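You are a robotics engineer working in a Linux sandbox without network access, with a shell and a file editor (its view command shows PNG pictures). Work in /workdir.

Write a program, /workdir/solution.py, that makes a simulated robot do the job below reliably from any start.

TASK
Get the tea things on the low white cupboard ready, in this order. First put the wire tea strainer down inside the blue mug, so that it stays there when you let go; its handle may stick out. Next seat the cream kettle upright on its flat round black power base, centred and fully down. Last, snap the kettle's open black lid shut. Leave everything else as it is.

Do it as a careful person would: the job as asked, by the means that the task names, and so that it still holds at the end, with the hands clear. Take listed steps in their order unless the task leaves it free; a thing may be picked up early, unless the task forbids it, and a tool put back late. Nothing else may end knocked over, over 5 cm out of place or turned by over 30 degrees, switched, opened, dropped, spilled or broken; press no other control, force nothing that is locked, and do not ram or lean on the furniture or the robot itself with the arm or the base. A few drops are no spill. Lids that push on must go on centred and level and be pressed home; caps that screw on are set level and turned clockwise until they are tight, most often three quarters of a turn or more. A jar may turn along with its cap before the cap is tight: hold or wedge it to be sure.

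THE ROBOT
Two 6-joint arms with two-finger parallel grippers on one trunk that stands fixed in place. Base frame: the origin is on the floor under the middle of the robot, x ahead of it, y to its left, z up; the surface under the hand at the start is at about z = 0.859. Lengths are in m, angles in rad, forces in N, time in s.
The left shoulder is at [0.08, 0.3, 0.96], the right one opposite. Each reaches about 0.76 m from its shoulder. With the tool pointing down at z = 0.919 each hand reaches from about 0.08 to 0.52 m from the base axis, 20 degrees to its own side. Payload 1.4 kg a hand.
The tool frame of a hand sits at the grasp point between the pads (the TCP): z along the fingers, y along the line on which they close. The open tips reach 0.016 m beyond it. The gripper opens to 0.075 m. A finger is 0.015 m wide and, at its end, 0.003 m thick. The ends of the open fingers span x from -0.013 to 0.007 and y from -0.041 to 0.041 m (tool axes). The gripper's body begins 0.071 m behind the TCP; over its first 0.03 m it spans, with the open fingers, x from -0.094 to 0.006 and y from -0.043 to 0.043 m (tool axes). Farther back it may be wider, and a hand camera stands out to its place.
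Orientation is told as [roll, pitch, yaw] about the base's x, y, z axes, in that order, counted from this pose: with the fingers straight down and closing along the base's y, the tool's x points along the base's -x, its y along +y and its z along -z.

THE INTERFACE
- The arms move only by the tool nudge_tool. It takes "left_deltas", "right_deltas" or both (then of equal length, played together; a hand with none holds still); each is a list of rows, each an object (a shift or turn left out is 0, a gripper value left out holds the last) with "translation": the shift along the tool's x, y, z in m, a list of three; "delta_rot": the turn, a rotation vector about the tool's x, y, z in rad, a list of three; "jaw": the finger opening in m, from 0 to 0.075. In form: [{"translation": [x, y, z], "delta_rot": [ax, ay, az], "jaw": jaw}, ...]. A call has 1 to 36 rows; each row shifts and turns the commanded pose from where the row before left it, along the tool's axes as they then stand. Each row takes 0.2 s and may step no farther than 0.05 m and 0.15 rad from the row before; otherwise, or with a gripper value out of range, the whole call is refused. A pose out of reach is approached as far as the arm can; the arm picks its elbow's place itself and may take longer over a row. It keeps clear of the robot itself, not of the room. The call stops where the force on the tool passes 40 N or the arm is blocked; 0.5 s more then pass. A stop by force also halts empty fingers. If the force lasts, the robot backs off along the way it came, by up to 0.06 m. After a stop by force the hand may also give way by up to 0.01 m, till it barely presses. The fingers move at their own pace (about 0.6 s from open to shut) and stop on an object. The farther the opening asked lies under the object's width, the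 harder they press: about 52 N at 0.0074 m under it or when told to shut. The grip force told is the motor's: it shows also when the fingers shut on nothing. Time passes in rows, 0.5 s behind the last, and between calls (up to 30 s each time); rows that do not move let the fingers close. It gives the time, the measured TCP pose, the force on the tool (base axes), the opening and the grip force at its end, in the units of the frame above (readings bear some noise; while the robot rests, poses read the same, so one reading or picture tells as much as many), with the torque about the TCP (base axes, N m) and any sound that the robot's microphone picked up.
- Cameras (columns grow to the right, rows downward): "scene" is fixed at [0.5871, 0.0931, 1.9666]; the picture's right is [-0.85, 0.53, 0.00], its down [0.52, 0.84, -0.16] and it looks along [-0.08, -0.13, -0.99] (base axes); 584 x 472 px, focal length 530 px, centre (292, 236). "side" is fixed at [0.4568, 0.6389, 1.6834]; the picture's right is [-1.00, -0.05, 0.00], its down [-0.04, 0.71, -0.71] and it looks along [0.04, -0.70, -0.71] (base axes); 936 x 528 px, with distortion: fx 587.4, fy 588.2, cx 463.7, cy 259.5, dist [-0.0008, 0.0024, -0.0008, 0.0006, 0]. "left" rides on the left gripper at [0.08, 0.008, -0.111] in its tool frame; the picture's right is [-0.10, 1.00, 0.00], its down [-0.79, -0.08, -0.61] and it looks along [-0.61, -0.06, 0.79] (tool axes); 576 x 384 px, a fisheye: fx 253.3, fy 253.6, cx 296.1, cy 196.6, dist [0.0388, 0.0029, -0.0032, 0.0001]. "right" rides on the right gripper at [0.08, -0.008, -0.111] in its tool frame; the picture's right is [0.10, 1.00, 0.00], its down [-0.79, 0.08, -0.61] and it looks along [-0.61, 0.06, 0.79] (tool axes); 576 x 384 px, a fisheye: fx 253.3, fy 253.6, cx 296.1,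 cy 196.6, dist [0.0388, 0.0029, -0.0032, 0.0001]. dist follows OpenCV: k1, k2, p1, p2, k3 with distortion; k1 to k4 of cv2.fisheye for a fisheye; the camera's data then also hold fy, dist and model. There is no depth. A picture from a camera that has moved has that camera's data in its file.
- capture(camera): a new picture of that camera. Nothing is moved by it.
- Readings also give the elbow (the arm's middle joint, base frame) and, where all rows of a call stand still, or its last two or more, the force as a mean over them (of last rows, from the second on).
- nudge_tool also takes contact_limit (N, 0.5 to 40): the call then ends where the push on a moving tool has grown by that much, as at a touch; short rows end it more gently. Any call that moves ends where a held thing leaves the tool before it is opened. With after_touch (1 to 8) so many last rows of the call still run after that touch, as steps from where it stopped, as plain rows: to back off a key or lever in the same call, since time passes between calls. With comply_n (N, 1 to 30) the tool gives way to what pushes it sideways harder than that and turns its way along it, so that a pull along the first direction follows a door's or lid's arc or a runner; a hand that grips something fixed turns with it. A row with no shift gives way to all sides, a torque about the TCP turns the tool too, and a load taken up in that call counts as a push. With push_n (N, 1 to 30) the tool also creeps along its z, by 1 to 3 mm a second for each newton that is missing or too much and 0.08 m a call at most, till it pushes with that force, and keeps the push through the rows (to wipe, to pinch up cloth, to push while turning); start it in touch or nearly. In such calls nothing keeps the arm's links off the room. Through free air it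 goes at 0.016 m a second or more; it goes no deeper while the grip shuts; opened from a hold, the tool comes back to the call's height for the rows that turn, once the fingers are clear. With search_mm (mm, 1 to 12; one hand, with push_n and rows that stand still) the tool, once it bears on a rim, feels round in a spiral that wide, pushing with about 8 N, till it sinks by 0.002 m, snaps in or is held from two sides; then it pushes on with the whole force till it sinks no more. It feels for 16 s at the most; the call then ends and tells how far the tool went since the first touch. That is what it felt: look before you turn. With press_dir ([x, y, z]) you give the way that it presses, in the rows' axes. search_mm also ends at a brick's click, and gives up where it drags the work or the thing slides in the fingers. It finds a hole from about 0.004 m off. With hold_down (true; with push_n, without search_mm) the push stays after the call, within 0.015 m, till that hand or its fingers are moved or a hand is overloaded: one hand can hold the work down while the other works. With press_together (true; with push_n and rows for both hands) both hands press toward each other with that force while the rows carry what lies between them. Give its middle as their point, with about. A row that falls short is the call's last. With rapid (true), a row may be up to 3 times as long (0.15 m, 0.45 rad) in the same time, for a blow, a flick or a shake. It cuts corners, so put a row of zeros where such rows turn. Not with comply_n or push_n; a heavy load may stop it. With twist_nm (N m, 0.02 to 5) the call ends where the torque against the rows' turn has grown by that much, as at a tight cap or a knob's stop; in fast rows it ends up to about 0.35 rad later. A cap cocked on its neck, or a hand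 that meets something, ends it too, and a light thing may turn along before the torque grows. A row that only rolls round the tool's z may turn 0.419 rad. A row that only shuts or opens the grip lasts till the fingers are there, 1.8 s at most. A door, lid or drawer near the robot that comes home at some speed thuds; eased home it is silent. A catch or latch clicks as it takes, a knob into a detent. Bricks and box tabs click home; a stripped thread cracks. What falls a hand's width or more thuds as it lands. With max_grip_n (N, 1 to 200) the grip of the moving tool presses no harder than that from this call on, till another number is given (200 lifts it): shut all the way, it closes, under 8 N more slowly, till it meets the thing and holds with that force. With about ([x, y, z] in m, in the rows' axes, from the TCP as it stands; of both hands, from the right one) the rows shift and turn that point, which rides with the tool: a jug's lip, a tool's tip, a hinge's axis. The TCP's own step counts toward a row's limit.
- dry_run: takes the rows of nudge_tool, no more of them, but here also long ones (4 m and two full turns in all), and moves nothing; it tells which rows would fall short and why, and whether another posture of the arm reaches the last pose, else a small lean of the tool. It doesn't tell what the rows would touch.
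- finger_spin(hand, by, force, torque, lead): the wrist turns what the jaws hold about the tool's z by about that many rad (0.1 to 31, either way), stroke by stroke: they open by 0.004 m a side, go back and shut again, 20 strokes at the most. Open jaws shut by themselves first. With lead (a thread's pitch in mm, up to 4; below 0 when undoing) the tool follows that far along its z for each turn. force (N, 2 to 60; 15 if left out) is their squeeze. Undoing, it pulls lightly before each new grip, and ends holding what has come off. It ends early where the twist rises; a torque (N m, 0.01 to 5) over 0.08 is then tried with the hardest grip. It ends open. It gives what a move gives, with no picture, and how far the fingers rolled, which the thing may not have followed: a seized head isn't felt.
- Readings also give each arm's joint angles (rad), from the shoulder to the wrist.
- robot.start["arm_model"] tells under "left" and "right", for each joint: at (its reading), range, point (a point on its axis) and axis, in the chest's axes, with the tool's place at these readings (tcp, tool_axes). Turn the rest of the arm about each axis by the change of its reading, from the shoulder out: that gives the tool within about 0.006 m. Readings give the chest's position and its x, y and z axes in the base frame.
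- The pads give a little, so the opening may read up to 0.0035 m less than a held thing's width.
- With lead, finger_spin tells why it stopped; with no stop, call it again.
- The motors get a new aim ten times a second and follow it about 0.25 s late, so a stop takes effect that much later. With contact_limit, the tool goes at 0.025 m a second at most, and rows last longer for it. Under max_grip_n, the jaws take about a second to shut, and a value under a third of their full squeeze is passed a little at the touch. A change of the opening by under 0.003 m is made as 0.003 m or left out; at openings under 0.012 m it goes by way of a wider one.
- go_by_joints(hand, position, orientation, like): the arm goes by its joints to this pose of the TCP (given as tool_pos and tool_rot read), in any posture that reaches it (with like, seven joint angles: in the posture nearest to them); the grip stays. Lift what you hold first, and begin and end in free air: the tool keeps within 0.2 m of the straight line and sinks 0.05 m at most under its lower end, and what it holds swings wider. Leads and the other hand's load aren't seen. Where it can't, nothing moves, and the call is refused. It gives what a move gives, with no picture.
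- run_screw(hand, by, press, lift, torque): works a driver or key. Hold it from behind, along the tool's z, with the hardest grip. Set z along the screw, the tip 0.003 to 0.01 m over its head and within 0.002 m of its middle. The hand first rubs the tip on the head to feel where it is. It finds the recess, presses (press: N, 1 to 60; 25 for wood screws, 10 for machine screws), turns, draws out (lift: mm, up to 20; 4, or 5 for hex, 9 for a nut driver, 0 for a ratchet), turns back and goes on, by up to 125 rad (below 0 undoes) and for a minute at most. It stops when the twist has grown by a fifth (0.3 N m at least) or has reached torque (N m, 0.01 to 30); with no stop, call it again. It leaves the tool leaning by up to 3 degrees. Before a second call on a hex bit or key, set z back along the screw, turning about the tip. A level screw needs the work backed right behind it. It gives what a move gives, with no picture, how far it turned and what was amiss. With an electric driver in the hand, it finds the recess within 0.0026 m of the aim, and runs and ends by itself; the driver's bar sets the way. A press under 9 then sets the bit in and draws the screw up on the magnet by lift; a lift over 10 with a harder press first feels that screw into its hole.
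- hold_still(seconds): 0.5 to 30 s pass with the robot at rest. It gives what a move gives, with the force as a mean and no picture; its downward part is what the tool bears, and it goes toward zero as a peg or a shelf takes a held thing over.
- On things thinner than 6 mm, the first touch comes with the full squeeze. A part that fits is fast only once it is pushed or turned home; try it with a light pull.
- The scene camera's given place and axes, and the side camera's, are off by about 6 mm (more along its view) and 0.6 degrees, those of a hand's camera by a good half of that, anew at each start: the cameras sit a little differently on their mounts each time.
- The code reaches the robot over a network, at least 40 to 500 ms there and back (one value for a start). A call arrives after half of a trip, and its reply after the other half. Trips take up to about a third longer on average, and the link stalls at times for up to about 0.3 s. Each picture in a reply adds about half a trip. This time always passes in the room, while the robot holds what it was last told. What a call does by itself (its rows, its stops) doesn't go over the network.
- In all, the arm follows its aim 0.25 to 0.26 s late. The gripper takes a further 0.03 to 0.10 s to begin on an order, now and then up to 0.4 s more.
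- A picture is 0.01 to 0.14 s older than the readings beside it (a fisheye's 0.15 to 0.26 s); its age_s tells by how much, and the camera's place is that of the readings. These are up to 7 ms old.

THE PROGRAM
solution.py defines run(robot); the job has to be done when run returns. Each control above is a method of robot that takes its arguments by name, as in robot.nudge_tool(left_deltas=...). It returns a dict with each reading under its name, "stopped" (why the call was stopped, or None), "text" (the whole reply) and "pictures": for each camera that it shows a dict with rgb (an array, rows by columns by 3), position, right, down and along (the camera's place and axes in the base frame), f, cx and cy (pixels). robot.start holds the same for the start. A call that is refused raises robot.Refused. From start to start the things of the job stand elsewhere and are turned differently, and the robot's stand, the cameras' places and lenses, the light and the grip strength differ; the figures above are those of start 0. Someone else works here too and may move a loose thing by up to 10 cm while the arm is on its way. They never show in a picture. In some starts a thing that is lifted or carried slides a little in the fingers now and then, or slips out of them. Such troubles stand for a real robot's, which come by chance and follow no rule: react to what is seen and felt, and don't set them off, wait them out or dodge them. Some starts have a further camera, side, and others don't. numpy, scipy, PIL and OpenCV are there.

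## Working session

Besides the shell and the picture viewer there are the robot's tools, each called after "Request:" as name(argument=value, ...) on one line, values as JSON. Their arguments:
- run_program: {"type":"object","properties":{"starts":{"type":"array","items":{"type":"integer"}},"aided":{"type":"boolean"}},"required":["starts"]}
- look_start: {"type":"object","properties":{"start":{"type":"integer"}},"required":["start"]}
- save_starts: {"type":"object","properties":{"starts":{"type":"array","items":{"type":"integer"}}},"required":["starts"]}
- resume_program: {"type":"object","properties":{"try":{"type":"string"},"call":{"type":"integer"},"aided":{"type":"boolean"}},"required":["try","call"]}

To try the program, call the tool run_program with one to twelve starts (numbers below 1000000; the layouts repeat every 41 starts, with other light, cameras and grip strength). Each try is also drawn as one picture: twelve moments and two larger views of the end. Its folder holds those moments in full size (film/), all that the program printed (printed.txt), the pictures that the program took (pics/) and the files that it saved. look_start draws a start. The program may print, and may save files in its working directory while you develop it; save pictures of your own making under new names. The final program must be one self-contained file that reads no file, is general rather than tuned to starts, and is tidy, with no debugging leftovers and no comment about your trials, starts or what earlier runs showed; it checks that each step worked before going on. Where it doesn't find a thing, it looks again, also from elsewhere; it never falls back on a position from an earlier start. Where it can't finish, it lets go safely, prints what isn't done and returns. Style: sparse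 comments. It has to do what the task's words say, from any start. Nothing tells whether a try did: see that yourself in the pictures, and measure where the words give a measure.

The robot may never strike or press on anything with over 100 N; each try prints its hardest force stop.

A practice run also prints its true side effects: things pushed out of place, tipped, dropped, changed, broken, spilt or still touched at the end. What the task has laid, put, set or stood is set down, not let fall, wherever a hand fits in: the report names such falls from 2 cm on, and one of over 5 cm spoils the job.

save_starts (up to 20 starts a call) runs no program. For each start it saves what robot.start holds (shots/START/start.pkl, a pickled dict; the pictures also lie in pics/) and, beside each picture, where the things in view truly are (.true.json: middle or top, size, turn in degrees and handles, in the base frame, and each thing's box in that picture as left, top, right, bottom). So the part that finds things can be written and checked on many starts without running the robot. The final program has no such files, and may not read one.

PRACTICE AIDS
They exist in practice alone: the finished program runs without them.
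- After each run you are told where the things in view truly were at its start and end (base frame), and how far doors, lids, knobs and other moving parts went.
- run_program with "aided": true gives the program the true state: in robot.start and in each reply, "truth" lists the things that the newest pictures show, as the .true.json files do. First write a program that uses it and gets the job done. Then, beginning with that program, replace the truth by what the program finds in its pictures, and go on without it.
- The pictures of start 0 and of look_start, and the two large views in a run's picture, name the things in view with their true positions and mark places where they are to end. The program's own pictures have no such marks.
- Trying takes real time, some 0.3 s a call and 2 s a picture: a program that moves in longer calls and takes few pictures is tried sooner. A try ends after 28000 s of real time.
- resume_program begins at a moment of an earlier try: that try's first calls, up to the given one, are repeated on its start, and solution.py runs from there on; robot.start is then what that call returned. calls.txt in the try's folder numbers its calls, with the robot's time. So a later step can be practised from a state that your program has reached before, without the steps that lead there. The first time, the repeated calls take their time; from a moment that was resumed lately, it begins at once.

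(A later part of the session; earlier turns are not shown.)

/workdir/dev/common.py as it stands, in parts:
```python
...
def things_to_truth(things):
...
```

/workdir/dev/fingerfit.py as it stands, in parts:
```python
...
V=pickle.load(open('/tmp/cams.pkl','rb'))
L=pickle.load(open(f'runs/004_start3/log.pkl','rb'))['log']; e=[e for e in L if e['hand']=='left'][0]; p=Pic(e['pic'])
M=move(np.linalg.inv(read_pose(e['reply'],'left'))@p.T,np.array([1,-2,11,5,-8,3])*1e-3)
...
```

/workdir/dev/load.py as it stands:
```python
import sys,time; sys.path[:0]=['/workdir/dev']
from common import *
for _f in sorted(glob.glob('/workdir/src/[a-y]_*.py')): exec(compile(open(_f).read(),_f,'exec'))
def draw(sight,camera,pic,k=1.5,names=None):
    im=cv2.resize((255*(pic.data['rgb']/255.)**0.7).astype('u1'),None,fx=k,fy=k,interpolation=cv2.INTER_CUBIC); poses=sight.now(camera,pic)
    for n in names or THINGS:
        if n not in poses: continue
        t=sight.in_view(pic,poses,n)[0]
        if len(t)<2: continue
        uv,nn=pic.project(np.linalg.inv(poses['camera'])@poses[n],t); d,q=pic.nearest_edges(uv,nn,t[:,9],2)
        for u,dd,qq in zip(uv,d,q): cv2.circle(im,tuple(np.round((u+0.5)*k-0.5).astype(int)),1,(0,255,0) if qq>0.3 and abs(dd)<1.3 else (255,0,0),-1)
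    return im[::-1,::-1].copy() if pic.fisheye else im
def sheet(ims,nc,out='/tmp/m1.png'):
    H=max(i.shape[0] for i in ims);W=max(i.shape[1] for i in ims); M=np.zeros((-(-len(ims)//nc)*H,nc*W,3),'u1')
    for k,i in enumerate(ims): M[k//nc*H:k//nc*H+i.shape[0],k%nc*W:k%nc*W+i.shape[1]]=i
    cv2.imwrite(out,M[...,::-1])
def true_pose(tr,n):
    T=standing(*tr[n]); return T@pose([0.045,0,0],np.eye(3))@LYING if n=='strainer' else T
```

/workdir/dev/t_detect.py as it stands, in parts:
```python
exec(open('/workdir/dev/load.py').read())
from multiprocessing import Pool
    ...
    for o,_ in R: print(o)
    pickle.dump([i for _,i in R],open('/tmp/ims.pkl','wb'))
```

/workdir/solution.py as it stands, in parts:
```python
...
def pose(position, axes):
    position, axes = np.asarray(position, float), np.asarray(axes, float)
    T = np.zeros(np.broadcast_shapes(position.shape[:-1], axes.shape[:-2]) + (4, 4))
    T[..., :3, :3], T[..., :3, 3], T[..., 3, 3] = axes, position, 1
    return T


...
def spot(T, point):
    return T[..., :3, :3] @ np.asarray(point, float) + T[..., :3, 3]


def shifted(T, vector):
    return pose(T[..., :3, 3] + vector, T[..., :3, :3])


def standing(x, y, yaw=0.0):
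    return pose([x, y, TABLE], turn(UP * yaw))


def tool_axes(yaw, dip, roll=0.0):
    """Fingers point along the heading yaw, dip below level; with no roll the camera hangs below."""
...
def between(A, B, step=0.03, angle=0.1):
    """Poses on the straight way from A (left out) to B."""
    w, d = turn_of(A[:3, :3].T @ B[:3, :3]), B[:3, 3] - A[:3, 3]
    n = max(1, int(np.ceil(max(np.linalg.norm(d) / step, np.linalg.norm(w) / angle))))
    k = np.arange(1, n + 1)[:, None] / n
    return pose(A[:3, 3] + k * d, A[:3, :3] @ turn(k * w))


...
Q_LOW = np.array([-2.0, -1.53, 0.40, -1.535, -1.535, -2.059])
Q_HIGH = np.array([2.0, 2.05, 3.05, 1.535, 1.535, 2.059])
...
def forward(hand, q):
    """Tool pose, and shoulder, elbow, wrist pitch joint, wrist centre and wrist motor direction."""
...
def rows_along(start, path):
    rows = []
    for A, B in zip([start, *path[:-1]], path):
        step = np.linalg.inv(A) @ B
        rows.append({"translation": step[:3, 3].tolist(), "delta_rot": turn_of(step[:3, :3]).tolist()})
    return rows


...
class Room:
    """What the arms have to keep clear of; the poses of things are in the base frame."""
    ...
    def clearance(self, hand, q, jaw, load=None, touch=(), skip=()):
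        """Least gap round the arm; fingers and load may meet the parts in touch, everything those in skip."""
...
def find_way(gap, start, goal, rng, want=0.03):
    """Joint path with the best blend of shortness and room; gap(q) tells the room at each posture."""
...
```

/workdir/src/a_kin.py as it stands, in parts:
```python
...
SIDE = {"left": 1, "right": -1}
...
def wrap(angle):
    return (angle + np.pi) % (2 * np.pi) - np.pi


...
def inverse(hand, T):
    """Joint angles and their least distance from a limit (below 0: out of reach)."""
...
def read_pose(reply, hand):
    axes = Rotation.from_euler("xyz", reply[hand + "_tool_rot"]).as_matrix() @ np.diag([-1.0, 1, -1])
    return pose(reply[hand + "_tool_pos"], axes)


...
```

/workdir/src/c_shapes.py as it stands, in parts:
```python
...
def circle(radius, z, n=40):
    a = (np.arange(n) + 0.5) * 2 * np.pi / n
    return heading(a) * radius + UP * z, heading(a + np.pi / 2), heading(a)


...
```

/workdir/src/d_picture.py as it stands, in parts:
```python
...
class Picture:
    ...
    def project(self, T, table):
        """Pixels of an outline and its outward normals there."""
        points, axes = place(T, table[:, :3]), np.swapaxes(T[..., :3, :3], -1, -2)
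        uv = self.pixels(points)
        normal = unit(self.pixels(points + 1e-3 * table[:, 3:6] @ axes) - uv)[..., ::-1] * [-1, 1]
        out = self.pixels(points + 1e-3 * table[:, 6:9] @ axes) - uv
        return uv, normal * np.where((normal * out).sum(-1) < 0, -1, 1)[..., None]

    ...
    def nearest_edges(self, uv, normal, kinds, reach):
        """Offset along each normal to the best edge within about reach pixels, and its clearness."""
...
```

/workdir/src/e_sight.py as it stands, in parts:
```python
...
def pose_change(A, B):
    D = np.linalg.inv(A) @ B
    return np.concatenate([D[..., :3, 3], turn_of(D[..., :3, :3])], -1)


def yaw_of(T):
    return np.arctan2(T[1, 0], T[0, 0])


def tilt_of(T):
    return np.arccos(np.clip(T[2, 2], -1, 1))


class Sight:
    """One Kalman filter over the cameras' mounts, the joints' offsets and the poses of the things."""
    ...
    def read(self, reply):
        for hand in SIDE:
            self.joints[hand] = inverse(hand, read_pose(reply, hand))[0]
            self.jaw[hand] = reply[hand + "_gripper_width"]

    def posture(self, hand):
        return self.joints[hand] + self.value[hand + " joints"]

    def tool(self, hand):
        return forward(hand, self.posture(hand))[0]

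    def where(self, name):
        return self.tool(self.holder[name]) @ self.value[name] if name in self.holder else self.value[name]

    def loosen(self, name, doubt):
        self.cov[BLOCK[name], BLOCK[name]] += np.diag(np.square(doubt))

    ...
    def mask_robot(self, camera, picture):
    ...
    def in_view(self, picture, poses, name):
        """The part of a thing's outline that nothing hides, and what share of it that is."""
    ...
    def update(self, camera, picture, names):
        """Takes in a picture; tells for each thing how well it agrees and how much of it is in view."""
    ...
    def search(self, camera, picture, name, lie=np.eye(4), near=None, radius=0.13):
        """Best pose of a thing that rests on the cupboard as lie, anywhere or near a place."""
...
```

```bash
cd /workdir; export OMP_NUM_THREADS=1; cat > dev/t_hand.py <<'E'
exec(open('/workdir/dev/load.py').read())
D=pickle.load(open(sys.argv[1]+'/log.pkl','rb')); tr=D['truth']; log=D['log']
S=Sight(); S.read(log[1]['reply']); p=Picture(D['fixed']['scene']); S.mask_robot('scene',p)
for n in THINGS:
    m,T=S.search('scene',p,n,LYING if n=='strainer' else np.eye(4),near=true_pose(tr,n)[:3,3],radius=0.05); S.put(n,T)
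print(S.update('scene',p,THINGS))
def err():
    o=''
    for n in THINGS:
        T=true_pose(tr,n); d=(S.value[n]-T)[:3,3]*1e3; a=np.degrees(wrap(yaw_of(S.value[n])-yaw_of(T)))*(n!='base')
        o+=f'{n[:3]} {d[0]:3.0f}{d[1]:4.0f}{d[2]:3.0f}{a:4.0f}|'
    return o
print(err()); ims=[]
for e in log:
    h=e['hand']; S.read(e['reply']); p=Picture(e['pic']); t=time.time()
    before=S.tool(h); rel={n:np.linalg.inv(before)@S.value[n] for n in THINGS}
    S.mask_robot(h,p)
    v=S.update(h,p,THINGS)
    near=min(THINGS[:4],key=lambda n:np.linalg.norm(rel[n][:3,3]))
    inn=((np.linalg.inv(S.tool(h))@S.value[near])-rel[near])[:3,3]*1e3
    print(h[0],f'{time.time()-t:.1f}s',err(),' '.join(f'{n[:3]}{g:.2f}/{s:.1f}' for n,(g,s) in v.items()),near[:3],inn.round(1),(S.value[h+' joints']*1e3).round(0))
    ims.append(draw(S,h,p,1.0))
pickle.dump(ims,open('/tmp/ims.pkl','wb')); sheet(ims[:12],3)
E
python dev/t_hand.py runs/004_start2
```

```text
{'kettle': (0.789643171429634, np.float64(0.7155963302752294)), 'mug': (0.5716717712226368, np.float64(1.0)), 'base': (0.8913214005529879, np.float64(1.0)), 'strainer': (1.0, np.float64(1.0)), 'blender': (0.8717948717948718, np.float64(0.8297872340425532))}
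ket  -4   6  0   0|mug  -6   5  0   1|bas  -3   1 -1   0|str  -5   5 -1   0|ble  -5   5 -0  -0|
l 0.5s ket  -3   4  0   0|mug  -5   4  0   1|bas  -2   1 -2   0|str  -4   4 -1   0|ble  -4   4  0  -0| ket0.88/0.4 mug0.00/0.0 bas0.98/1.0 str0.00/0.0 ble1.00/0.2 ket [-8.9  2.7  3.8] [ 3. 11. -0. 24. -5. -6.]
r 0.8s ket  -4   3 -0   0|mug  -5   2  0   1|bas  -2   0 -2   0|str  -4   2  1   0|ble  -4   2 -0  -0| ket0.98/0.3 mug0.74/1.0 bas1.00/0.1 str0.96/0.8 ble1.00/0.7 str [  3.8 -13.3   7.2] [  2. -26.  14.  19.   4.  46.]
r 0.8s ket  -2   1 -0   0|mug  -2   1  0   1|bas  -1  -1 -2   0|str  -1   0  1   1|ble  -1   1  0   0| ket0.90/0.7 mug0.75/1.0 bas0.00/0.0 str0.96/1.0 ble0.89/0.8 str [ 1.4 -5.7 -6.8] [ 5. -2.  7.  2.  0. 44.]
r 0.8s ket  -2   1 -0   0|mug  -2   1 -0   2|bas  -1  -1 -1   0|str  -2  -0  1   0|ble  -1   1  0   0| ket0.88/0.7 mug0.76/1.0 bas1.00/0.2 str0.87/1.0 ble0.89/0.6 str [-1.1  0.5 -2. ] [ 1.  1.  8.  1.  5. 40.]
r 0.8s ket  -2   0  0   0|mug  -2   1 -0   2|bas  -2  -1 -1   0|str  -2  -0  1   0|ble  -1   1  0   0| ket0.95/0.7 mug0.76/1.0 bas1.00/0.4 str0.87/1.0 ble0.90/0.7 str [ 0.1 -0.5 -0.3] [ 1.  4.  5.  2.  4. 39.]
r 0.8s ket  -2   1 -0   0|mug  -1   1 -0   2|bas  -1  -0 -1   0|str  -1   0  1   0|ble  -1   1  0   0| ket0.92/0.8 mug0.68/0.7 bas0.70/0.1 str0.93/1.0 ble1.00/0.8 str [-0.3  0.6  0.7] [ 0.  3.  6.  1.  4. 39.]
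r 0.8s ket  -2   1 -0   0|mug  -1   1 -0   2|bas  -1  -0 -1   0|str  -1   0  1   0|ble  -1   1  0   0| ket0.99/0.4 mug0.88/0.3 bas0.56/0.2 str0.68/1.0 ble1.00/0.6 str [0.8 0.5 0. ] [-0.  4.  3.  3.  3. 39.]
r 0.7s ket  -1   1 -0   0|mug  -1   1  0   2|bas  -1  -1 -1   0|str  -1  -0  1   0|ble  -1   1 -0   0| ket0.89/0.3 mug0.75/1.0 bas0.00/0.0 str0.71/0.3 ble1.00/0.1 mug [-0.2  0.3 -0.4] [-1.  5.  3.  2.  4. 37.]
r 0.7s ket  -1   1 -0   0|mug  -1   1  0   2|bas  -1  -0 -1   0|str  -1   1  1   0|ble  -1   1 -0   0| ket0.90/0.5 mug0.75/1.0 bas0.00/0.0 str1.00/0.3 ble0.00/0.0 mug [-0.5 -0.5 -0.4] [ 0.  6.  3.  2.  4. 38.]
r 0.8s ket  -1   1 -0   0|mug  -1   1 -0   2|bas  -0  -0 -1   0|str  -0   1  1   0|ble  -0   1 -0   0| ket0.78/0.4 mug0.76/1.0 bas0.00/0.0 str0.79/0.8 ble0.68/0.4 str [0.1 0.3 0.2] [-0.  6.  3.  2.  4. 38.]
r 0.7s ket  -1   1 -0   0|mug  -1   1 -0   2|bas  -1  -0 -1   0|str  -1   1  1   0|ble  -1   1  0   0| ket0.84/0.6 mug0.75/1.0 bas0.00/0.0 str1.00/0.3 ble0.73/0.3 str [ 0.2 -0.1  0.2] [ 0.  5.  4.  2.  4. 38.]
r 0.8s ket  -1   1 -0   0|mug  -1   1 -0   2|bas  -1   0 -1   0|str  -1   1  1   0|ble  -1   1  0   0| ket0.81/0.4 mug0.76/1.0 bas0.00/0.0 str0.85/0.7 ble0.73/0.3 str [-0.2  0.2  0.2] [ 0.  4.  6.  0.  4. 38.]
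r 0.7s ket  -1   1 -0   0|mug  -1   1 -0   2|bas  -1   0 -1   0|str  -1   1  1   0|ble  -1   1  0   0| ket0.94/0.8 mug0.75/1.0 bas0.00/0.0 str0.83/0.1 ble1.00/0.2 str [ 0.   0.6 -0.1] [-1.  4.  7. -1.  4. 37.]
r 0.8s ket  -2   1  0   0|mug  -1   1 -0   2|bas  -1   0 -1   0|str  -1   1  1   0|ble  -1   1  0   0| ket0.97/0.8 mug0.78/1.0 bas0.95/0.7 str0.80/1.0 ble0.93/0.7 str [-0.4 -0.1 -0.1] [-0.  4.  6. -0.  4. 37.]
r 0.7s ket  -1   2  0   0|mug  -1   2 -0   2|bas  -1   1 -1   0|str  -1   1  1   0|ble  -1   2  0   0| ket0.90/0.8 mug0.81/1.0 bas0.00/0.0 str0.00/0.0 ble1.00/0.2 str [-0.4  0.1  0.3] [-0.  5.  6.  0.  4. 38.]
r 0.8s ket  -1   2 -0   0|mug  -1   2 -0   2|bas  -1   1 -1   0|str  -1   1  1   0|ble  -1   2  0   0| ket0.91/0.8 mug0.76/1.0 bas0.00/0.0 str1.00/0.2 ble1.00/0.2 str [0.  0.1 0. ] [-0.  5.  5.  0.  4. 38.]
r 0.7s ket  -1   2 -0   0|mug  -1   2 -0   2|bas  -1   1 -1   0|str  -1   1  1   0|ble  -1   2  0   0| ket0.92/0.8 mug0.75/1.0 bas0.00/0.0 str1.00/0.3 ble1.00/0.2 str [0.  0.1 0. ] [ 0.  5.  5.  1.  3. 38.]
l 0.9s ket  -2   2 -0   0|mug  -1   2 -0   2|bas  -1   1 -1   0|str  -1   2  1   0|ble  -1   2  0   0| ket0.89/0.8 mug0.75/0.9 bas0.93/0.6 str0.96/1.0 ble0.88/0.7 str [-2.2 -6.1 -0.6] [  5.  13. -13.  45.  -1.  -2.]
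l 0.8s ket  -2   2 -0   0|mug  -1   2 -0   2|bas  -2   1 -1   0|str  -1   2  1   0|ble  -1   2  0   0| ket0.93/0.9 mug0.71/1.0 bas0.94/0.5 str0.78/1.0 ble0.94/0.5 str [-2.1 -0.1 -1. ] [ 6. 11. -4. 38. -2. -2.]
l 0.7s ket  -3   3  0   0|mug  -2   3 -0   2|bas  -2   2 -2   0|str  -2   2  1   0|ble  -2   3  0   0| ket0.81/0.8 mug0.00/0.0 bas0.95/0.9 str0.79/0.8 ble1.00/0.6 ket [ 1.3 -2.8 -0.7] [ 7. 14. -9. 38.  1. -0.]
l 0.8s ket  -3   3  0   0|mug  -2   3 -0   2|bas  -2   3 -2   0|str  -2   2  1   0|ble  -2   3  0   0| ket0.85/0.8 mug1.00/0.2 bas0.98/0.7 str0.90/0.8 ble0.97/0.7 ket [-0.5 -0.8 -0.4] [ 8. 15. -9. 37.  2.  0.]
l 0.8s ket  -3   3  0   0|mug  -2   3 -0   2|bas  -3   3 -2   0|str  -2   2  1   0|ble  -2   3  0   0| ket0.90/0.8 mug0.84/0.8 bas0.97/0.6 str0.78/1.0 ble0.89/0.6 str [ 0.2  0.5 -0.6] [ 7. 15. -7. 35.  4. -0.]
l 0.6s ket  -4   3  0   0|mug  -2   4 -0   2|bas  -3   3 -1   0|str  -2   2  1   0|ble  -2   3  0   0| ket0.91/0.8 mug0.00/0.0 bas0.92/1.0 str0.93/0.1 ble0.37/0.2 bas [ 0.5  1.4 -1.8] [  2.  16. -12.  41.   7.  -5.]
l 0.5s ket  -4   3  0   0|mug  -2   4 -0   2|bas  -4   3 -1   0|str  -2   2  1   1|ble  -2   3  0   0| ket0.97/0.2 mug0.00/0.0 bas1.00/0.9 str0.00/0.0 ble0.00/0.0 bas [ 0.2 -0.2 -0.4] [  3.  16. -10.  39.   7.  -4.]
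l 0.7s ket  -4   4  0   0|mug  -2   4 -0   2|bas  -4   4 -1   0|str  -3   3  1   1|ble  -2   4  0   0| ket0.97/0.3 mug0.44/0.3 bas0.97/0.9 str0.00/0.0 ble0.23/0.3 bas [ 0.5 -0.3 -0.3] [  2.  17. -13.  41.   7.  -5.]
l 0.5s ket  -4   4  0   0|mug  -2   4 -0   2|bas  -4   3 -1   0|str  -3   2  1   1|ble  -2   3  0   0| ket0.98/0.2 mug0.00/0.0 bas0.96/0.9 str0.00/0.0 ble0.00/0.0 bas [0.5 0.1 0.2] [  2.  17. -14.  43.   7.  -5.]
l 0.6s ket  -4   4  0   0|mug  -3   4 -0   2|bas  -4   4 -1   0|str  -3   3  1   1|ble  -2   4  0   0| ket0.95/0.5 mug0.00/0.0 bas0.86/0.9 str0.23/0.4 ble0.00/0.0 bas [-0.5  0.  -0.6] [  3.  18. -15.  43.   7.  -7.]
```

View /tmp/m1.png

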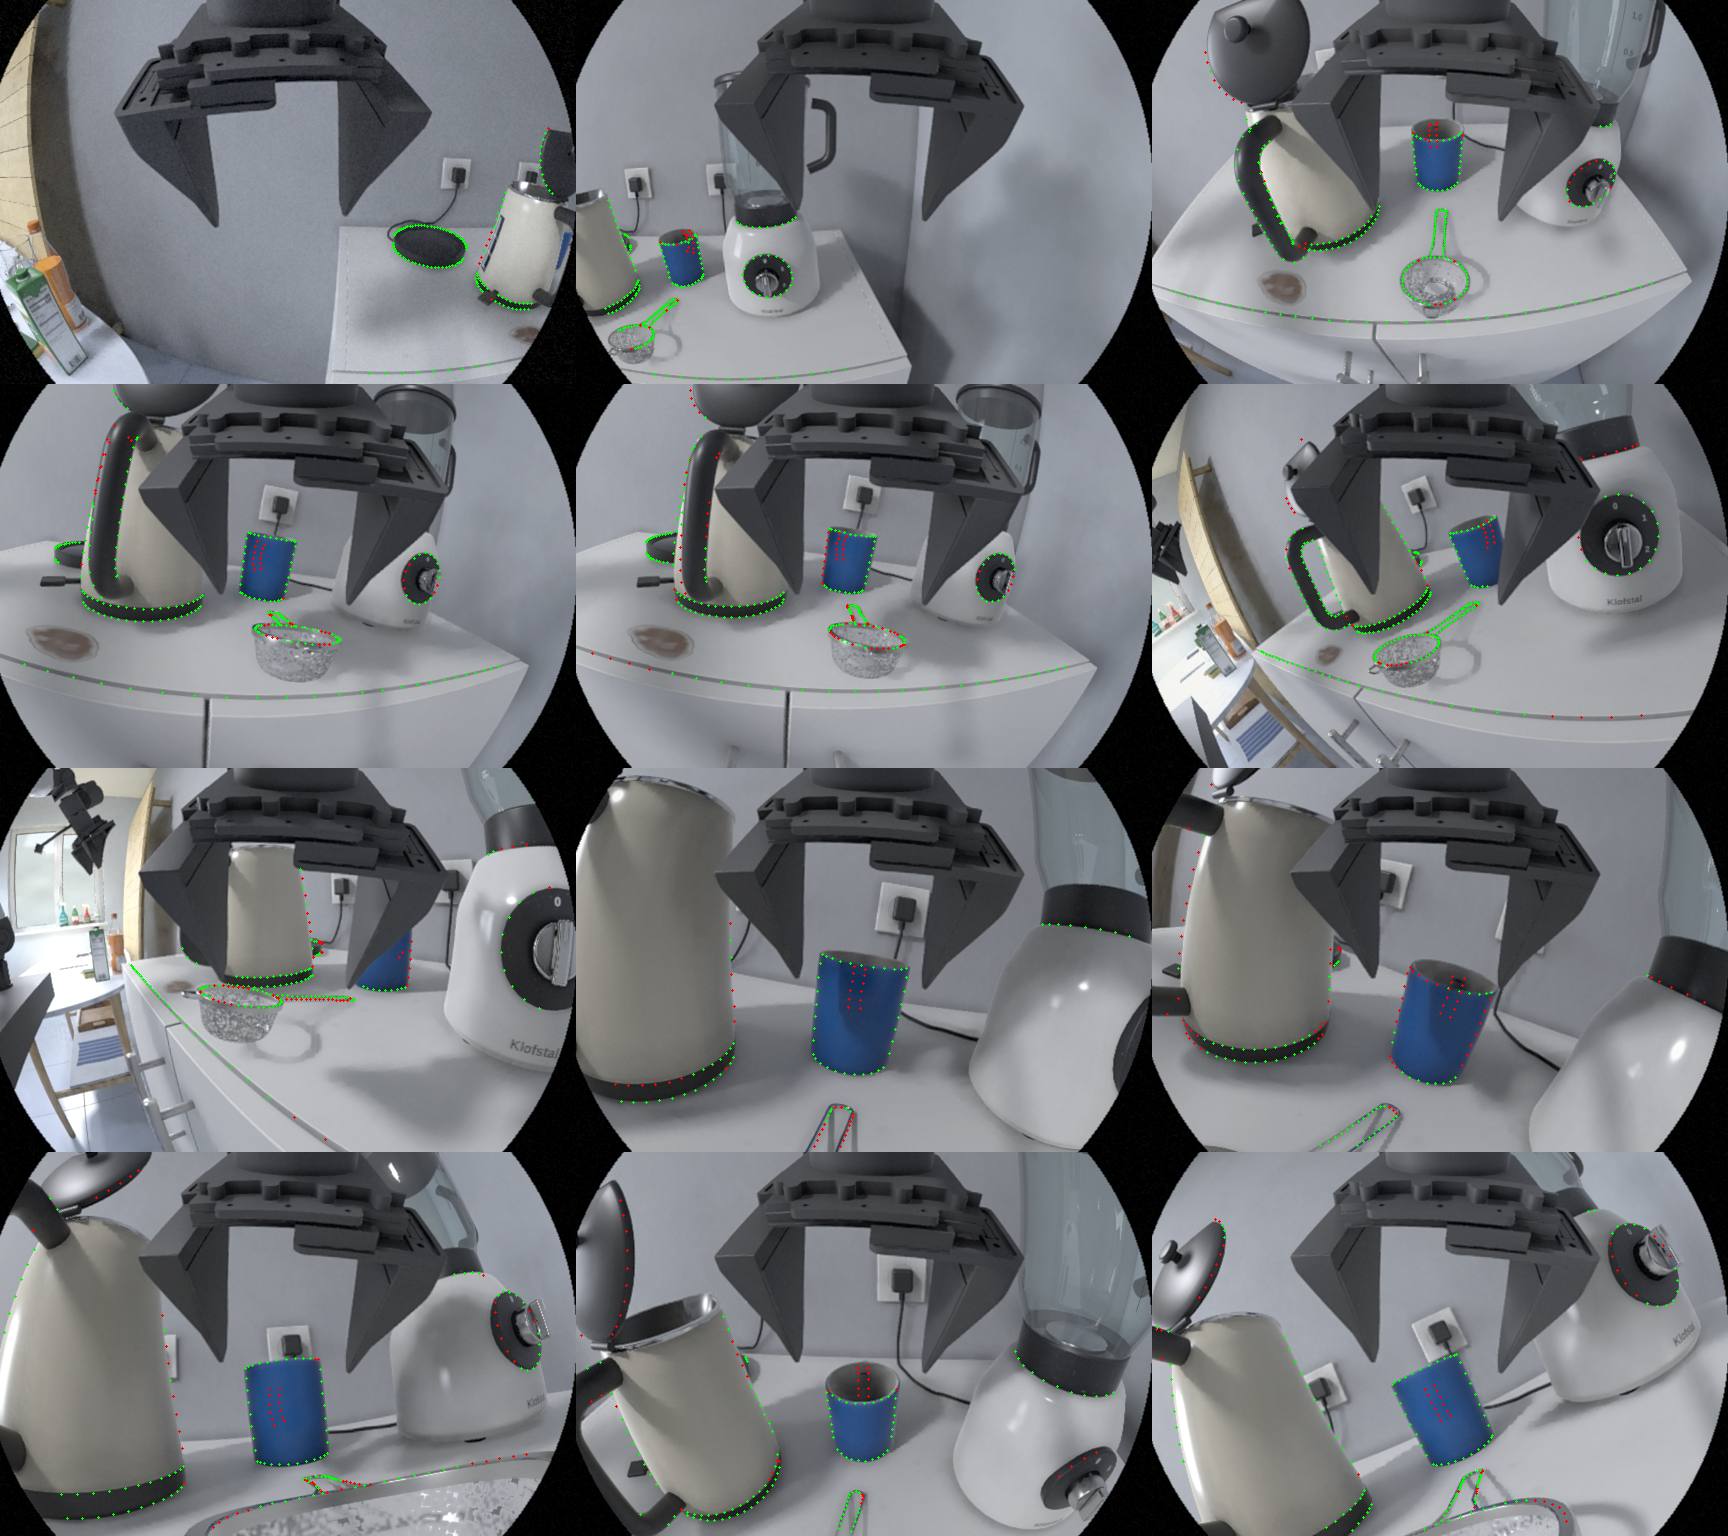

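```bash
cd /workdir; export OMP_NUM_THREADS=1; cat > /tmp/lag.py <<'E'
exec(open('/workdir/dev/load.py').read())
for r in ('004_start2','004_start3'):
    D=pickle.load(open(f'/workdir/runs/{r}/log.pkl','rb'))
    for h in SIDE:
        L=[];W=[];Q=[]
        for e in D['log']:
            if e['hand']!=h: continue
            qc=inverse(h,e['cmd'])[0]; qm=inverse(h,read_pose(e['reply'],h))[0]; qb=inverse(h,e['before'])[0]
            L.append(qc-qm); W.append(qc-qb); Q.append(qm)
        L=np.array(L)*1e3;W=np.array(W)
        print(r,h)
        for j in range(6):
            print(j,'+',L[W[:,j]>0.005,j].round(0),'-',L[W[:,j]<-0.005,j].round(0))
print(D['log'][3]['reply']['text'])
E
python /tmp/lag.py
```

```text
004_start2 left
0 + [-0.  3.  3.  5.  6.  3.] - [-2. -2. -1.]
1 + [12. 23. 17. 17.] - [ -5.  -7.  -5.  -5. -11. -11.]
2 + [0. 7. 2. 1.] - [ -9. -13. -26. -18. -16. -16.]
3 + [12.  5. 18. 16. 12.] - [-7. -7. -0. -4. -1.]
4 + [9. 5. 2. 2.] - [-0. -2. -3. -5. -8. -4.]
5 + [-0.  6.  4.  8.  7. 10.] - [ -4.  -1. -11.  -4.  -3.]
004_start2 right
0 + [ 1.  4.  2.  1. -0.  3.  5.] - [-0.  1. -3. -6. -7. -5.]
1 + [ 7.  7.  6. 16.  7.  7.  8.  8.  8.] - [ -5. -15. -10.  -8. -13. -10.]
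2 + [ 7.  5.  3. -5.  9. 11.  4.] - [ -5.  -4.  -2.  -2.  -2. -13.  -8.  -9.]
3 + [ 9.  2.  3.  6. 14.  3.  8.] - [  1.   1.   0. -17.   3. -10.  -9. -11.]
4 + [ 5.  2.  6. 12.  8.  4.] - [ -6. -10.  -6.  -7.  -7.  -5.  -4.  -8. -11.]
5 + [5. 8. 3. 1. 0. 6. 3.] - [ -5.  -5.  -8.  -4.  -5. -10. -12. -10.  -6.]
004_start3 left
0 + [3. 2. 4. 1. 2. 2.] - [-3. -1. -2. -4. -5.]
1 + [16. 14. 19. 13. 12. 13. 24.  9.] - [ -4.  -5. -12.]
2 + [ 7. -4.  2.  7.  8.] - [-19. -15. -22.  -6. -29.]
3 + [ 3. 10. 12.  1. 20.  5.] - [ 11. -11.  -4.  -3.  -6.]
4 + [10.  2.  5.  9.] - [ -2.  -6. -10.  -1.  -2.  -4.  -7.]
5 + [ 2. -0.  6.  3.  3.  6.] - [-10.  -6.  -5.  -6. -10.]
004_start3 right
0 + [0. 3. 0. 2. 0. 0.] - [-11.  -4.  -3.  -5.  -6.  -7.  -6.  -4.  -5.  -3.]
1 + [ 5.  8.  9.  7.  9. 11. 10. 12.  5.  3.  5. 22.] - [ -0. -11. -11.  -6.]
2 + [ 9.  7.  3.  5. -2. 11. 13.] - [-18.  -9. -11. -10. -16. -12.   0. -29.]
3 + [16.  8.  7.  8. 12. -2. 20.] - [ -7.  -9.  -3.  -6. -11.  -4. -14. -13. -15.]
4 + [16.  9.  7.  9.  9.  4.] - [ -6.  -8. -10.  -5.  -4.  -5.   1.  -4.  -4.]
5 + [9. 6. 5. 6. 5. 6. 8. 5.] - [-13.  -8.  -6.  -8.  -9.  -8. -10.  -7.]
t: 13.4
left_tool_pos: [0.3011, 0.4206, 1.1194]
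left_tool_rot: [0.0, -0.671, 0.302]
left_force: [2.1, 0.4, 1.9]
left_wrist_torque: [0.0, 0.02, 0.02]
left_gripper_width: 0.0751
left_grip_force: 0.1
left_joint angles: [-0.518, -0.318, 0.0, 1.613, 1.189, 1.435, -0.171]
left_elbow: [0.0059, 0.2691, 1.211]
right_tool_pos: [0.3395, -0.1646, 0.9437]
right_tool_rot: [-0.203, -0.714, -0.153]
right_force: [4.6, 3.5, 1.4]
right_wrist_torque: [-0.04, 0.16, 0.05]
right_gripper_width: 0.0751
right_grip_force: 0.0
right_joint angles: [0.703, -0.049, 0.0, 2.093, 0.749, 2.236, 0.812]
right_elbow: [0.065, -0.295, 1.2239]
right joints allow a turn about the tool's z of: [1.222, -3.142]
chest position: [0.0, -0.0, 0.9599]
chest axes: [[1.0, 0.0, 0.0], [0.0, 1.0, 0.0], [0.0, 0.0, 1.0]]
```

```bash
cd /workdir; cat > src/f_body.py <<'E'
# ---------------------------------------------------------------- moving and looking

SLACK = np.array([0.0025, 0.007, 0.006, 0.005, 0.005, 0.005])
OPEN = 0.075
HOME = {hand: pose([0.3, 0.42 * side, 1.12], tool_axes(0.3 * side, 0.9)) for hand, side in SIDE.items()}


class Trouble(Exception):
    pass


def other(hand):
    return "left" if hand == "right" else "right"


def line_of_postures(hand, poses, step=0.01, angle=0.05):
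    return inverse(hand, np.concatenate([between(A, B, step, angle) for A, B in zip(poses, poses[1:])]))


class Body:
    """Moves the arms to true poses, allowing for the offsets, the sag and the friction of the joints."""

    def __init__(self, robot):
        self.robot, self.sight, self.room = robot, Sight(), Room()
        self.rng = np.random.default_rng(1)
        self.aim = {hand: read_pose(robot.start, hand) for hand in SIDE}
        self.way = {hand: np.zeros(6) for hand in SIDE}
        self.load = dict.fromkeys(SIDE)
        self.take(robot.start)

    def take(self, reply):
        self.reply = reply
        self.sight.read(reply)

    def tool(self, hand):
        return self.sight.tool(hand)

    def follow(self, hand, postures, jaw=None, step=0.03, angle=0.1, **options):
        """Goes through the postures; tells why it stopped early, if it did."""
        sight = self.sight
        before = q = sight.joints[hand]
        way = self.way[hand]
        lag = inverse(hand, self.aim[hand])[0] - q
        aims = []
        for wanted in postures - sight.value[hand + " joints"]:
            way = np.where(np.abs(wanted - q) > 7e-4, np.sign(wanted - q), way)
            aims.append(np.clip(wanted + lag + SLACK * (way - self.way[hand]), Q_LOW, Q_HIGH))
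            q = wanted
        poses, path = forward(hand, np.array(aims))[0], [self.aim[hand]]
        for i, T in enumerate(poses):
            if i + 1 == len(poses) or len(between(path[-1], poses[i + 1], step, angle)) > 1:
                path += list(between(path[-1], T, step, angle))
        rows = rows_along(path[0], path[1:])
        if jaw is not None:
            rows[0]["jaw"] = jaw
        for i in range(0, len(rows), 36):
            self.take(self.robot.nudge_tool(**{hand + "_deltas": rows[i:i + 36]}, **options))
            if self.reply["stopped"] or "out of reach" in self.reply["text"]:
                self.aim[hand], self.way[hand] = read_pose(self.reply, hand), np.zeros(6)
                return self.reply["stopped"] or "out of reach"
        stuck = (np.abs(sight.joints[hand] - before) < 4e-4) & (np.abs(q - before) > 7e-4)
        self.aim[hand], self.way[hand] = path[-1], np.where(stuck, 0.4 * way, way)
        return None

    def slide(self, hand, *poses, step=0.015, angle=0.06, **options):
        postures, margin = line_of_postures(hand, [self.tool(hand), *poses])
        if margin.min() < -0.03:
            raise Trouble(f"the {hand} hand can't go straight to {poses[-1][:3, 3].round(3)}")
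        return self.follow(hand, postures, step=step, angle=angle, **options)

    def settle(self, hand, T, within=0.001, point=(0, 0, 0), tries=6):
        """Corrects until a point that rides with the tool is where the pose T puts it."""
        for attempt in range(tries + 1):
            now = self.tool(hand)
            miss = np.linalg.norm(spot(now, point) - spot(T, point))
            if attempt == tries or (miss < within and np.linalg.norm(pose_change(now, T)[3:]) < 0.01 + 4 * within):
                break
            if self.slide(hand, T):
                break
        return miss

    def grip(self, hand, jaw, **options):
        self.take(self.robot.nudge_tool(**{hand + "_deltas": [{"jaw": jaw}]}, **options))
        return self.sight.jaw[hand]

    def furnish(self, hand):
        """Brings the room up to date for moves of this hand."""
        sight, room = self.sight, self.room
        room.things = {name: sight.where(name) for name in THINGS if name in sight.value and sight.holder.get(name) != hand}
        if "blender" in room.things:
            room.wall = room.things["blender"][0, 3] + CUPBOARD_BACK
        room.lid_open = sight.lid > 0.3
        T, (shoulder, elbow, knuckle, wrist, _) = forward(other(hand), sight.posture(other(hand)))
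        room.extra = [(shoulder, elbow, 0.05), (elbow, knuckle, 0.05), (wrist, T[:3, 3], 0.1)]
        return room

    def travel(self, hand, T, jaw=None, want=0.03, step=0.04, angle=0.13):
        room, width = self.furnish(hand), max(self.sight.jaw[hand], jaw or 0)
        goal, margin = inverse(hand, T)
        path = None if margin < -0.01 else find_way(lambda q: room.clearance(hand, q, width, self.load[hand]),
                                                    self.sight.posture(hand), goal, self.rng, want)
        if path is None:
            raise Trouble(f"no free way for the {hand} hand")
        stopped = self.follow(hand, path, jaw, step, angle)
        if stopped:
            raise Trouble(f"the {hand} hand was stopped: {stopped}")

    def picture(self, camera):
        if camera in SIDE:
            self.take(self.robot.hold_still(seconds=0.5))
        picture = Picture(self.robot.capture(camera=camera)["pictures"][camera])
        self.sight.mask_robot(camera, picture)
        return picture
E
cat > dev/build.sh <<'E'
#!/bin/bash
# usage: build.sh [experiment file]
cd /workdir
if [ -n "$1" ]; then cat src/[a-y]_*.py dev/devlib.py "$1" > solution.py; else python - <<'P'
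import glob
open('/workdir/solution.py','w').write('\n\n'.join(open(f).read().strip('\n')+'\n' for f in sorted(glob.glob('/workdir/src/[a-z]_*.py'))))
P
fi
python -m py_compile solution.py
E
chmod +x dev/build.sh
cat > dev/devlib.py <<'E'

import pickle,sys,time
sys.path.insert(0,'/workdir/dev')
from common import things_to_truth
np.set_printoptions(precision=4,suppress=True,linewidth=200)
def true_pose(tr,n):
    T=standing(*tr[n]); return T@pose([0.045,0,0],np.eye(3))@LYING if n=='strainer' else T
COUNT=[0]
def draw(sight,camera,pic,k=1.0,tag=''):
    im=cv2.resize((255*(pic.data['rgb']/255.)**0.7).astype('u1'),None,fx=k,fy=k,interpolation=cv2.INTER_CUBIC); poses=sight.now(camera,pic)
    for n in THINGS:
        if n not in poses: continue
        t=sight.in_view(pic,poses,n)[0]
        if len(t)<2: continue
        uv,nn=pic.project(np.linalg.inv(poses['camera'])@poses[n],t); d,q=pic.nearest_edges(uv,nn,t[:,9],2)
        for u,dd,qq in zip(uv,d,q): cv2.circle(im,tuple(np.round((u+0.5)*k-0.5).astype(int)),1,(0,255,0) if qq>0.3 and abs(dd)<1.3 else (255,0,0),-1)
    im=im[::-1,::-1].copy() if pic.fisheye else im
    COUNT[0]+=1; cv2.putText(im,f'{COUNT[0]} {tag}',(5,20),0,0.6,(255,255,0),2); cv2.imwrite(f'v{COUNT[0]:02d}.jpg',im[...,::-1])
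def look(B,camera,tag='',names=THINGS):
    p=B.picture(camera); v=B.sight.update(camera,p,list(names)+([camera] if camera in SIDE and B.sight.jaw[camera]>0.073 else []))
    draw(B.sight,camera,p,1.0,tag); print(COUNT[0],tag,' '.join(f'{n[:3]}{g:.2f}/{s:.1f}' for n,(g,s) in v.items())); return v
def tell(B,*names,camera='scene'):
    th=B.robot.capture(camera=camera)['truth']
    for t in th:
        if t['name'] in names and 'top' not in t: print('   TRUE',t['name'],t.get('centre'),'yaw',t.get('yaw'),'tilt',t.get('tilt'),t.get('foot_top_z'),t.get('now'))
def begin(robot):
    tr,_=things_to_truth(robot.start['truth']); B=Body(robot); S=B.sight
    for n in tr: S.put(n,true_pose(tr,n))
    for h in SIDE:
        B.slide(h,shifted(B.tool(h),[0,0,0.07]),step=0.03); B.travel(h,HOME[h])
    p=B.picture('scene')
    for n in THINGS: S.put(n,S.search('scene',p,n,LYING if n=='strainer' else np.eye(4),near=true_pose(tr,n)[:3,3],radius=0.04)[1])
    look(B,'scene')
    return B,S
E
cat > dev/exp2.py <<'E'
def run(robot):
    B,S=begin(robot); h='left'
    look(B,h)
    dip,zg,deep=0.45,0.113,0.012
    def grasp():
        K=S.where('kettle'); R=K[:3,:3]@tool_axes(np.pi,dip)
        return pose(spot(K,[0.124,0,zg])+deep*R[:,2],R)
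    back=lambda T,d: T@pose([0,0,-d],np.eye(3))
    B.travel(h,back(grasp(),0.11)); look(B,h,'pre')
    B.slide(h,back(grasp(),0.06)); print('settle',B.settle(h,back(grasp(),0.06))); look(B,h,'pre2')
    B.slide(h,grasp()); print('miss',pose_change(B.tool(h),grasp())); t=B.reply['t']; print('settle',B.settle(h,grasp()),B.reply['t']-t); look(B,h,'at')
    print('settle',B.settle(h,grasp()))
    print('jaw',B.grip(h,0.0),B.reply['left_grip_force'],B.reply['left_force']); look(B,h,'gripped'); tell(B,'kettle')
    S.put('kettle',np.linalg.inv(B.tool(h))@S.where('kettle'),[0.002]*3+[0.02]*3,h)
    T0=B.tool(h)
    for dz in (0.01,0.02,0.03,0.05):
        print(B.slide(h,shifted(T0,[0,0,dz]),step=0.005)); S.loosen('kettle',[0.003]*3+[0.04]*3); look(B,h,f'lift{dz}')
        print(pose_change(T0,B.tool(h)),B.reply['left_force'],B.reply['left_wrist_torque'],S.jaw[h],'est',S.where('kettle')[:3,3],np.degrees(tilt_of(S.where('kettle')))); tell(B,'kettle')
    B.take(robot.hold_still(seconds=5)); tell(B,'kettle')
    B.slide(h,T0,step=0.005); tell(B,'kettle'); B.grip(h,0.075); B.slide(h,back(B.tool(h),0.08))
E
dev/build.sh dev/exp2.py
```

```text
(no output)
```

Request:
run_program(starts=[2], aided=true)

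```text
start 2: the program ran to its end; ended at 60 s after 45 calls; force stops 0; side effects: none; picture: runs/005_start2/film.png
truly, at the start (base frame, m): tea strainer middle [0.454, -0.141, 0.884], turned 173.0 degrees; mug top [0.622, -0.15, 0.867], turned 2.0 degrees; kettle middle [0.519, 0.02, 0.958], turned -180.0 degrees; kettle base top [0.716, 0.159, 0.877], turned -14.0 degrees; kettle lid middle [0.497, 0.019, 1.116], turned to 81.9 degrees (shut 0.0, open 82.0); blender speed dial middle [0.477, -0.34, 0.945], turned to 0.0 degrees (shut 0.0, open 120.0); kettle switch middle [0.495, 0.117, 0.882], turned to -0.0 degrees (shut 0.0, open 14.0); right cupboard door middle [0.367, -0.294, 0.67], turned to 0.0 degrees (shut 0.0, open 108.0); left cupboard door middle [0.367, 0.154, 0.67], turned to 0.0 degrees (shut 0.0, open 108.0); blender middle [0.57, -0.34, 0.935], turned -90.0 degrees; blender jug middle [0.57, -0.365, 1.113], turned -90.0 degrees; kettle base middle [0.716, 0.159, 0.871], turned -14.0 degrees; mug middle [0.64, -0.149, 0.907], turned 2.0 degrees; blender lid middle [0.57, -0.34, 1.222], turned -90.0 degrees; kettle base cord middle [0.812, 0.154, 0.897]
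truly, at the end (base frame, m): tea strainer middle [0.454, -0.141, 0.884], turned 173.0 degrees; mug top [0.622, -0.15, 0.867], turned 2.0 degrees; kettle middle [0.511, 0.02, 0.958], turned -179.0 degrees; kettle base top [0.716, 0.159, 0.877], turned -14.0 degrees; kettle lid middle [0.489, 0.019, 1.116], turned to 81.9 degrees (shut 0.0, open 82.0); kettle switch middle [0.485, 0.116, 0.882], turned to 0.0 degrees (shut 0.0, open 14.0); blender speed dial middle [0.477, -0.34, 0.945], turned to 0.0 degrees (shut 0.0, open 120.0); blender jug middle [0.57, -0.365, 1.113], turned -90.0 degrees; blender lid middle [0.57, -0.34, 1.222], turned -90.0 degrees; mug middle [0.64, -0.149, 0.907], turned 2.0 degrees; blender middle [0.57, -0.34, 0.935], turned -90.0 degrees; left cupboard door middle [0.367, 0.154, 0.67], turned to 0.0 degrees (shut 0.0, open 108.0); kettle base middle [0.716, 0.159, 0.871], turned -14.0 degrees; kettle base plug middle [0.828, 0.06, 1.02], turned -90.0 degrees
truly, parts that move: kettle lid turns from 0 (shut) to 82 (open) degrees: 81.9 at the start, 81.7 to 81.9 on the way, 81.9 at the end; blender speed dial turns from 0 (shut) to 120 (open) degrees: 0 at the start, 0 to 0 on the way, 0 at the end; kettle switch turns from 0 (shut) to 14 (open) degrees: -0 at the start, -0 to -0 on the way, 0 at the end; right cupboard door turns from 0 (shut) to 108 (open) degrees: 0 at the start, 0 to 0 on the way, 0 at the end; left cupboard door turns from 0 (shut) to 108 (open) degrees: 0 at the start, 0 to 0 on the way, 0 at the end
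1  ket0.76/0.7 mug0.58/1.0 bas0.85/1.0 str1.00/1.0 ble0.87/0.8
2  ket0.80/0.5 mug0.00/0.0 bas1.00/1.0 str0.00/0.0 ble1.00/0.2 lef0.00/0.0
3 pre ket0.97/0.9 mug0.76/1.0 bas0.89/0.5 str0.76/1.0 ble1.00/0.5 lef0.00/0.0
settle 0.0005342227200231245
4 pre2 ket0.98/0.8 mug0.80/1.0 bas0.93/0.5 str0.78/1.0 ble0.90/0.5 lef0.00/0.0
miss [-0.0003 -0.0006 -0.0012  0.0007 -0.0015  0.0084]
settle 0.0005379491179908138 0.8999999999999986
5 at ket0.93/0.7 mug0.73/1.0 bas0.92/0.4 str0.86/0.7 ble0.86/0.3 lef0.00/0.0
settle 0.0008705512702849024
jaw 0.0208 54.3 [-0.2, 1.4, -0.2]
6 gripped ket0.96/0.6 mug0.73/1.0 bas0.92/0.4 str0.87/0.7 ble0.82/0.3
   TRUE kettle [0.518, 0.02, 0.958] yaw 180.0 tilt 0 [0.86, 1.056] None
None
7 lift0.01 ket0.90/0.6 mug0.75/1.0 bas0.88/0.4 str0.82/0.8 ble0.92/0.4
[-0.0002  0.0002 -0.0016 -0.0021  0.0172  0.0043] [1.2, 0.0, -3.8] [-0.26, -0.26, 0.07] 0.0208 est [0.5432 0.0222 0.8608] 0.47445689742086217
   TRUE kettle [0.517, 0.021, 0.958] yaw 180.0 tilt 0 [0.86, 1.056] None
None
8 lift0.02 ket0.91/0.6 mug0.74/1.0 bas0.93/0.4 str0.83/0.8 ble0.88/0.4
[-0.0023  0.0005 -0.0053 -0.0064  0.0402  0.0176] [2.5, -2.3, -7.0] [-0.38, -0.09, 0.06] 0.0208 est [0.5391 0.0231 0.8627] 1.3932992383143132
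   TRUE kettle [0.514, 0.021, 0.96] yaw 180.0 tilt 1 [0.859, 1.06] None
None
9 lift0.03 ket0.93/0.6 mug0.75/1.0 bas0.86/0.3 str0.84/0.8 ble0.86/0.4
[-0.0095  0.0041 -0.0124 -0.0014  0.05    0.0449] [1.3, -1.1, -8.8] [-0.3, 0.01, 0.05] 0.0208 est [0.5321 0.0278 0.8677] 3.772646622969993
   TRUE kettle [0.51, 0.024, 0.965] yaw 179.0 tilt 4 [0.858, 1.072] None
None
10 lift0.05 ket0.61/0.5 mug0.81/1.0 bas0.89/0.3 str0.87/0.7 ble0.80/0.4
[-0.0321  0.0035 -0.0214 -0.0026  0.0375  0.0432] [2.2, 0.5, -9.5] [-0.21, 0.15, -0.04] 0.0211 est [0.5246 0.0296 0.8791] 7.577494837055196
   TRUE kettle [0.507, 0.024, 0.977] yaw 179.0 tilt 12 [0.856, 1.097] None
   TRUE kettle [0.507, 0.024, 0.977] yaw 179.0 tilt 12 [0.856, 1.098] None
   TRUE kettle [0.519, 0.022, 0.971] yaw -179.0 tilt 8 [0.857, 1.084] None
```

View /workdir/runs/005_start2/film.png

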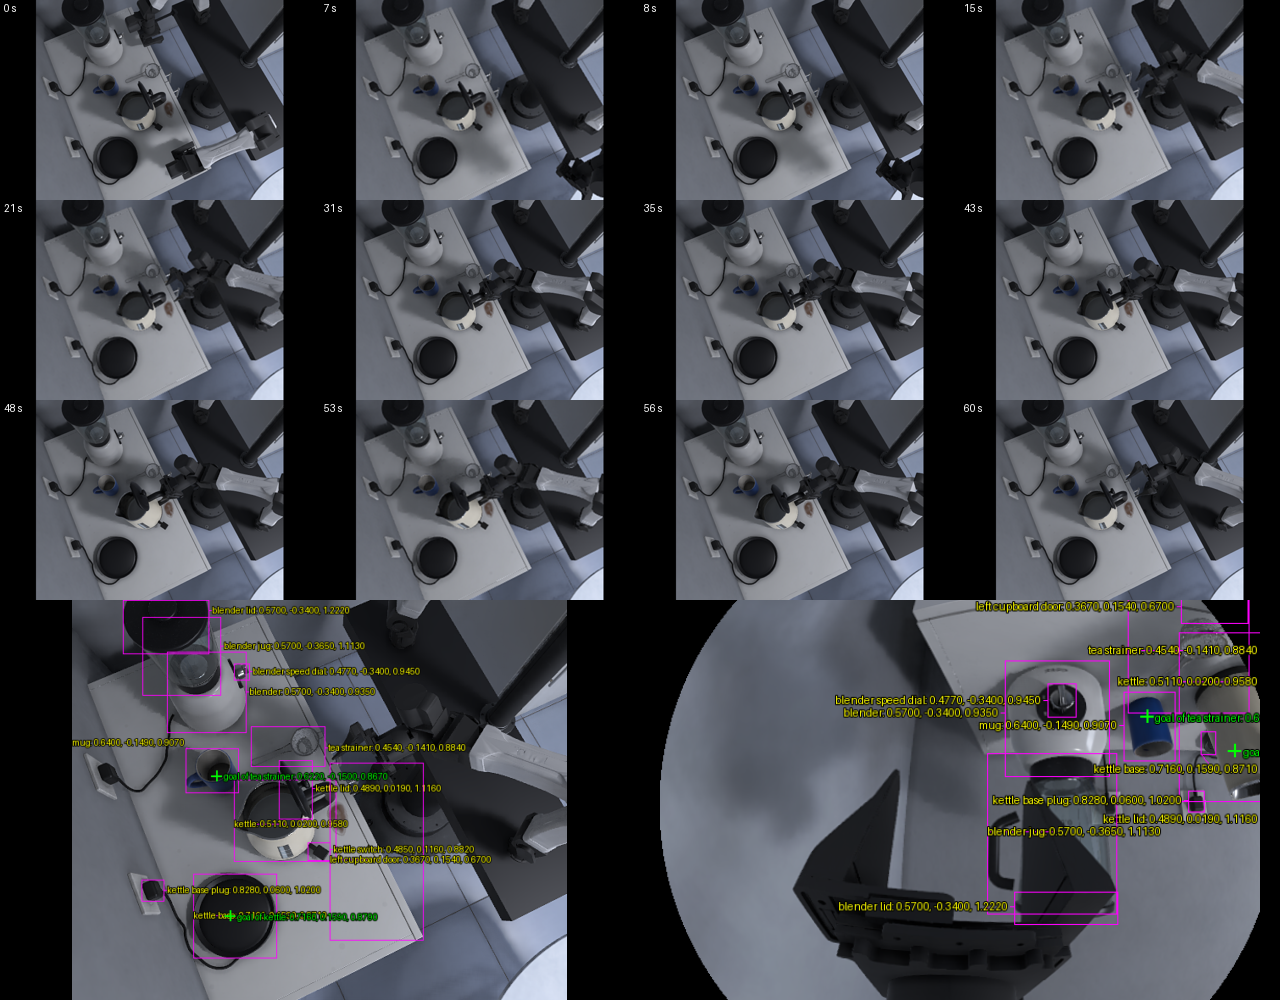

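```bash
cd /workdir; cat > dev/vs.py <<'E'
import sys,glob,cv2,numpy as np
d=sorted(glob.glob('/workdir/runs/'+sys.argv[1]+'*'))[-1]; fs=sorted(glob.glob(d+'/v*.jpg'),key=lambda f:int(f.split('/v')[-1][:-4]))
if len(sys.argv)>2: fs=[f'{d}/v{int(k):02d}.jpg' for k in sys.argv[2:]]
ims=[cv2.imread(f) for f in fs]; ims=[cv2.resize(i,(int(i.shape[1]*384/i.shape[0]),384),interpolation=cv2.INTER_AREA) if i.shape[0]!=384 else i for i in ims]
nc=3 if len(ims)>4 else 2; H=384;W=max(i.shape[1] for i in ims); M=np.zeros((-(-len(ims)//nc)*H,nc*W,3),'u1')
for k,i in enumerate(ims): M[k//nc*H:k//nc*H+i.shape[0],k%nc*W:k%nc*W+i.shape[1]]=i
cv2.imwrite('/tmp/m1.png',M)
E
python dev/vs.py 005 4 5 6 10
```

```text
(no output)
```

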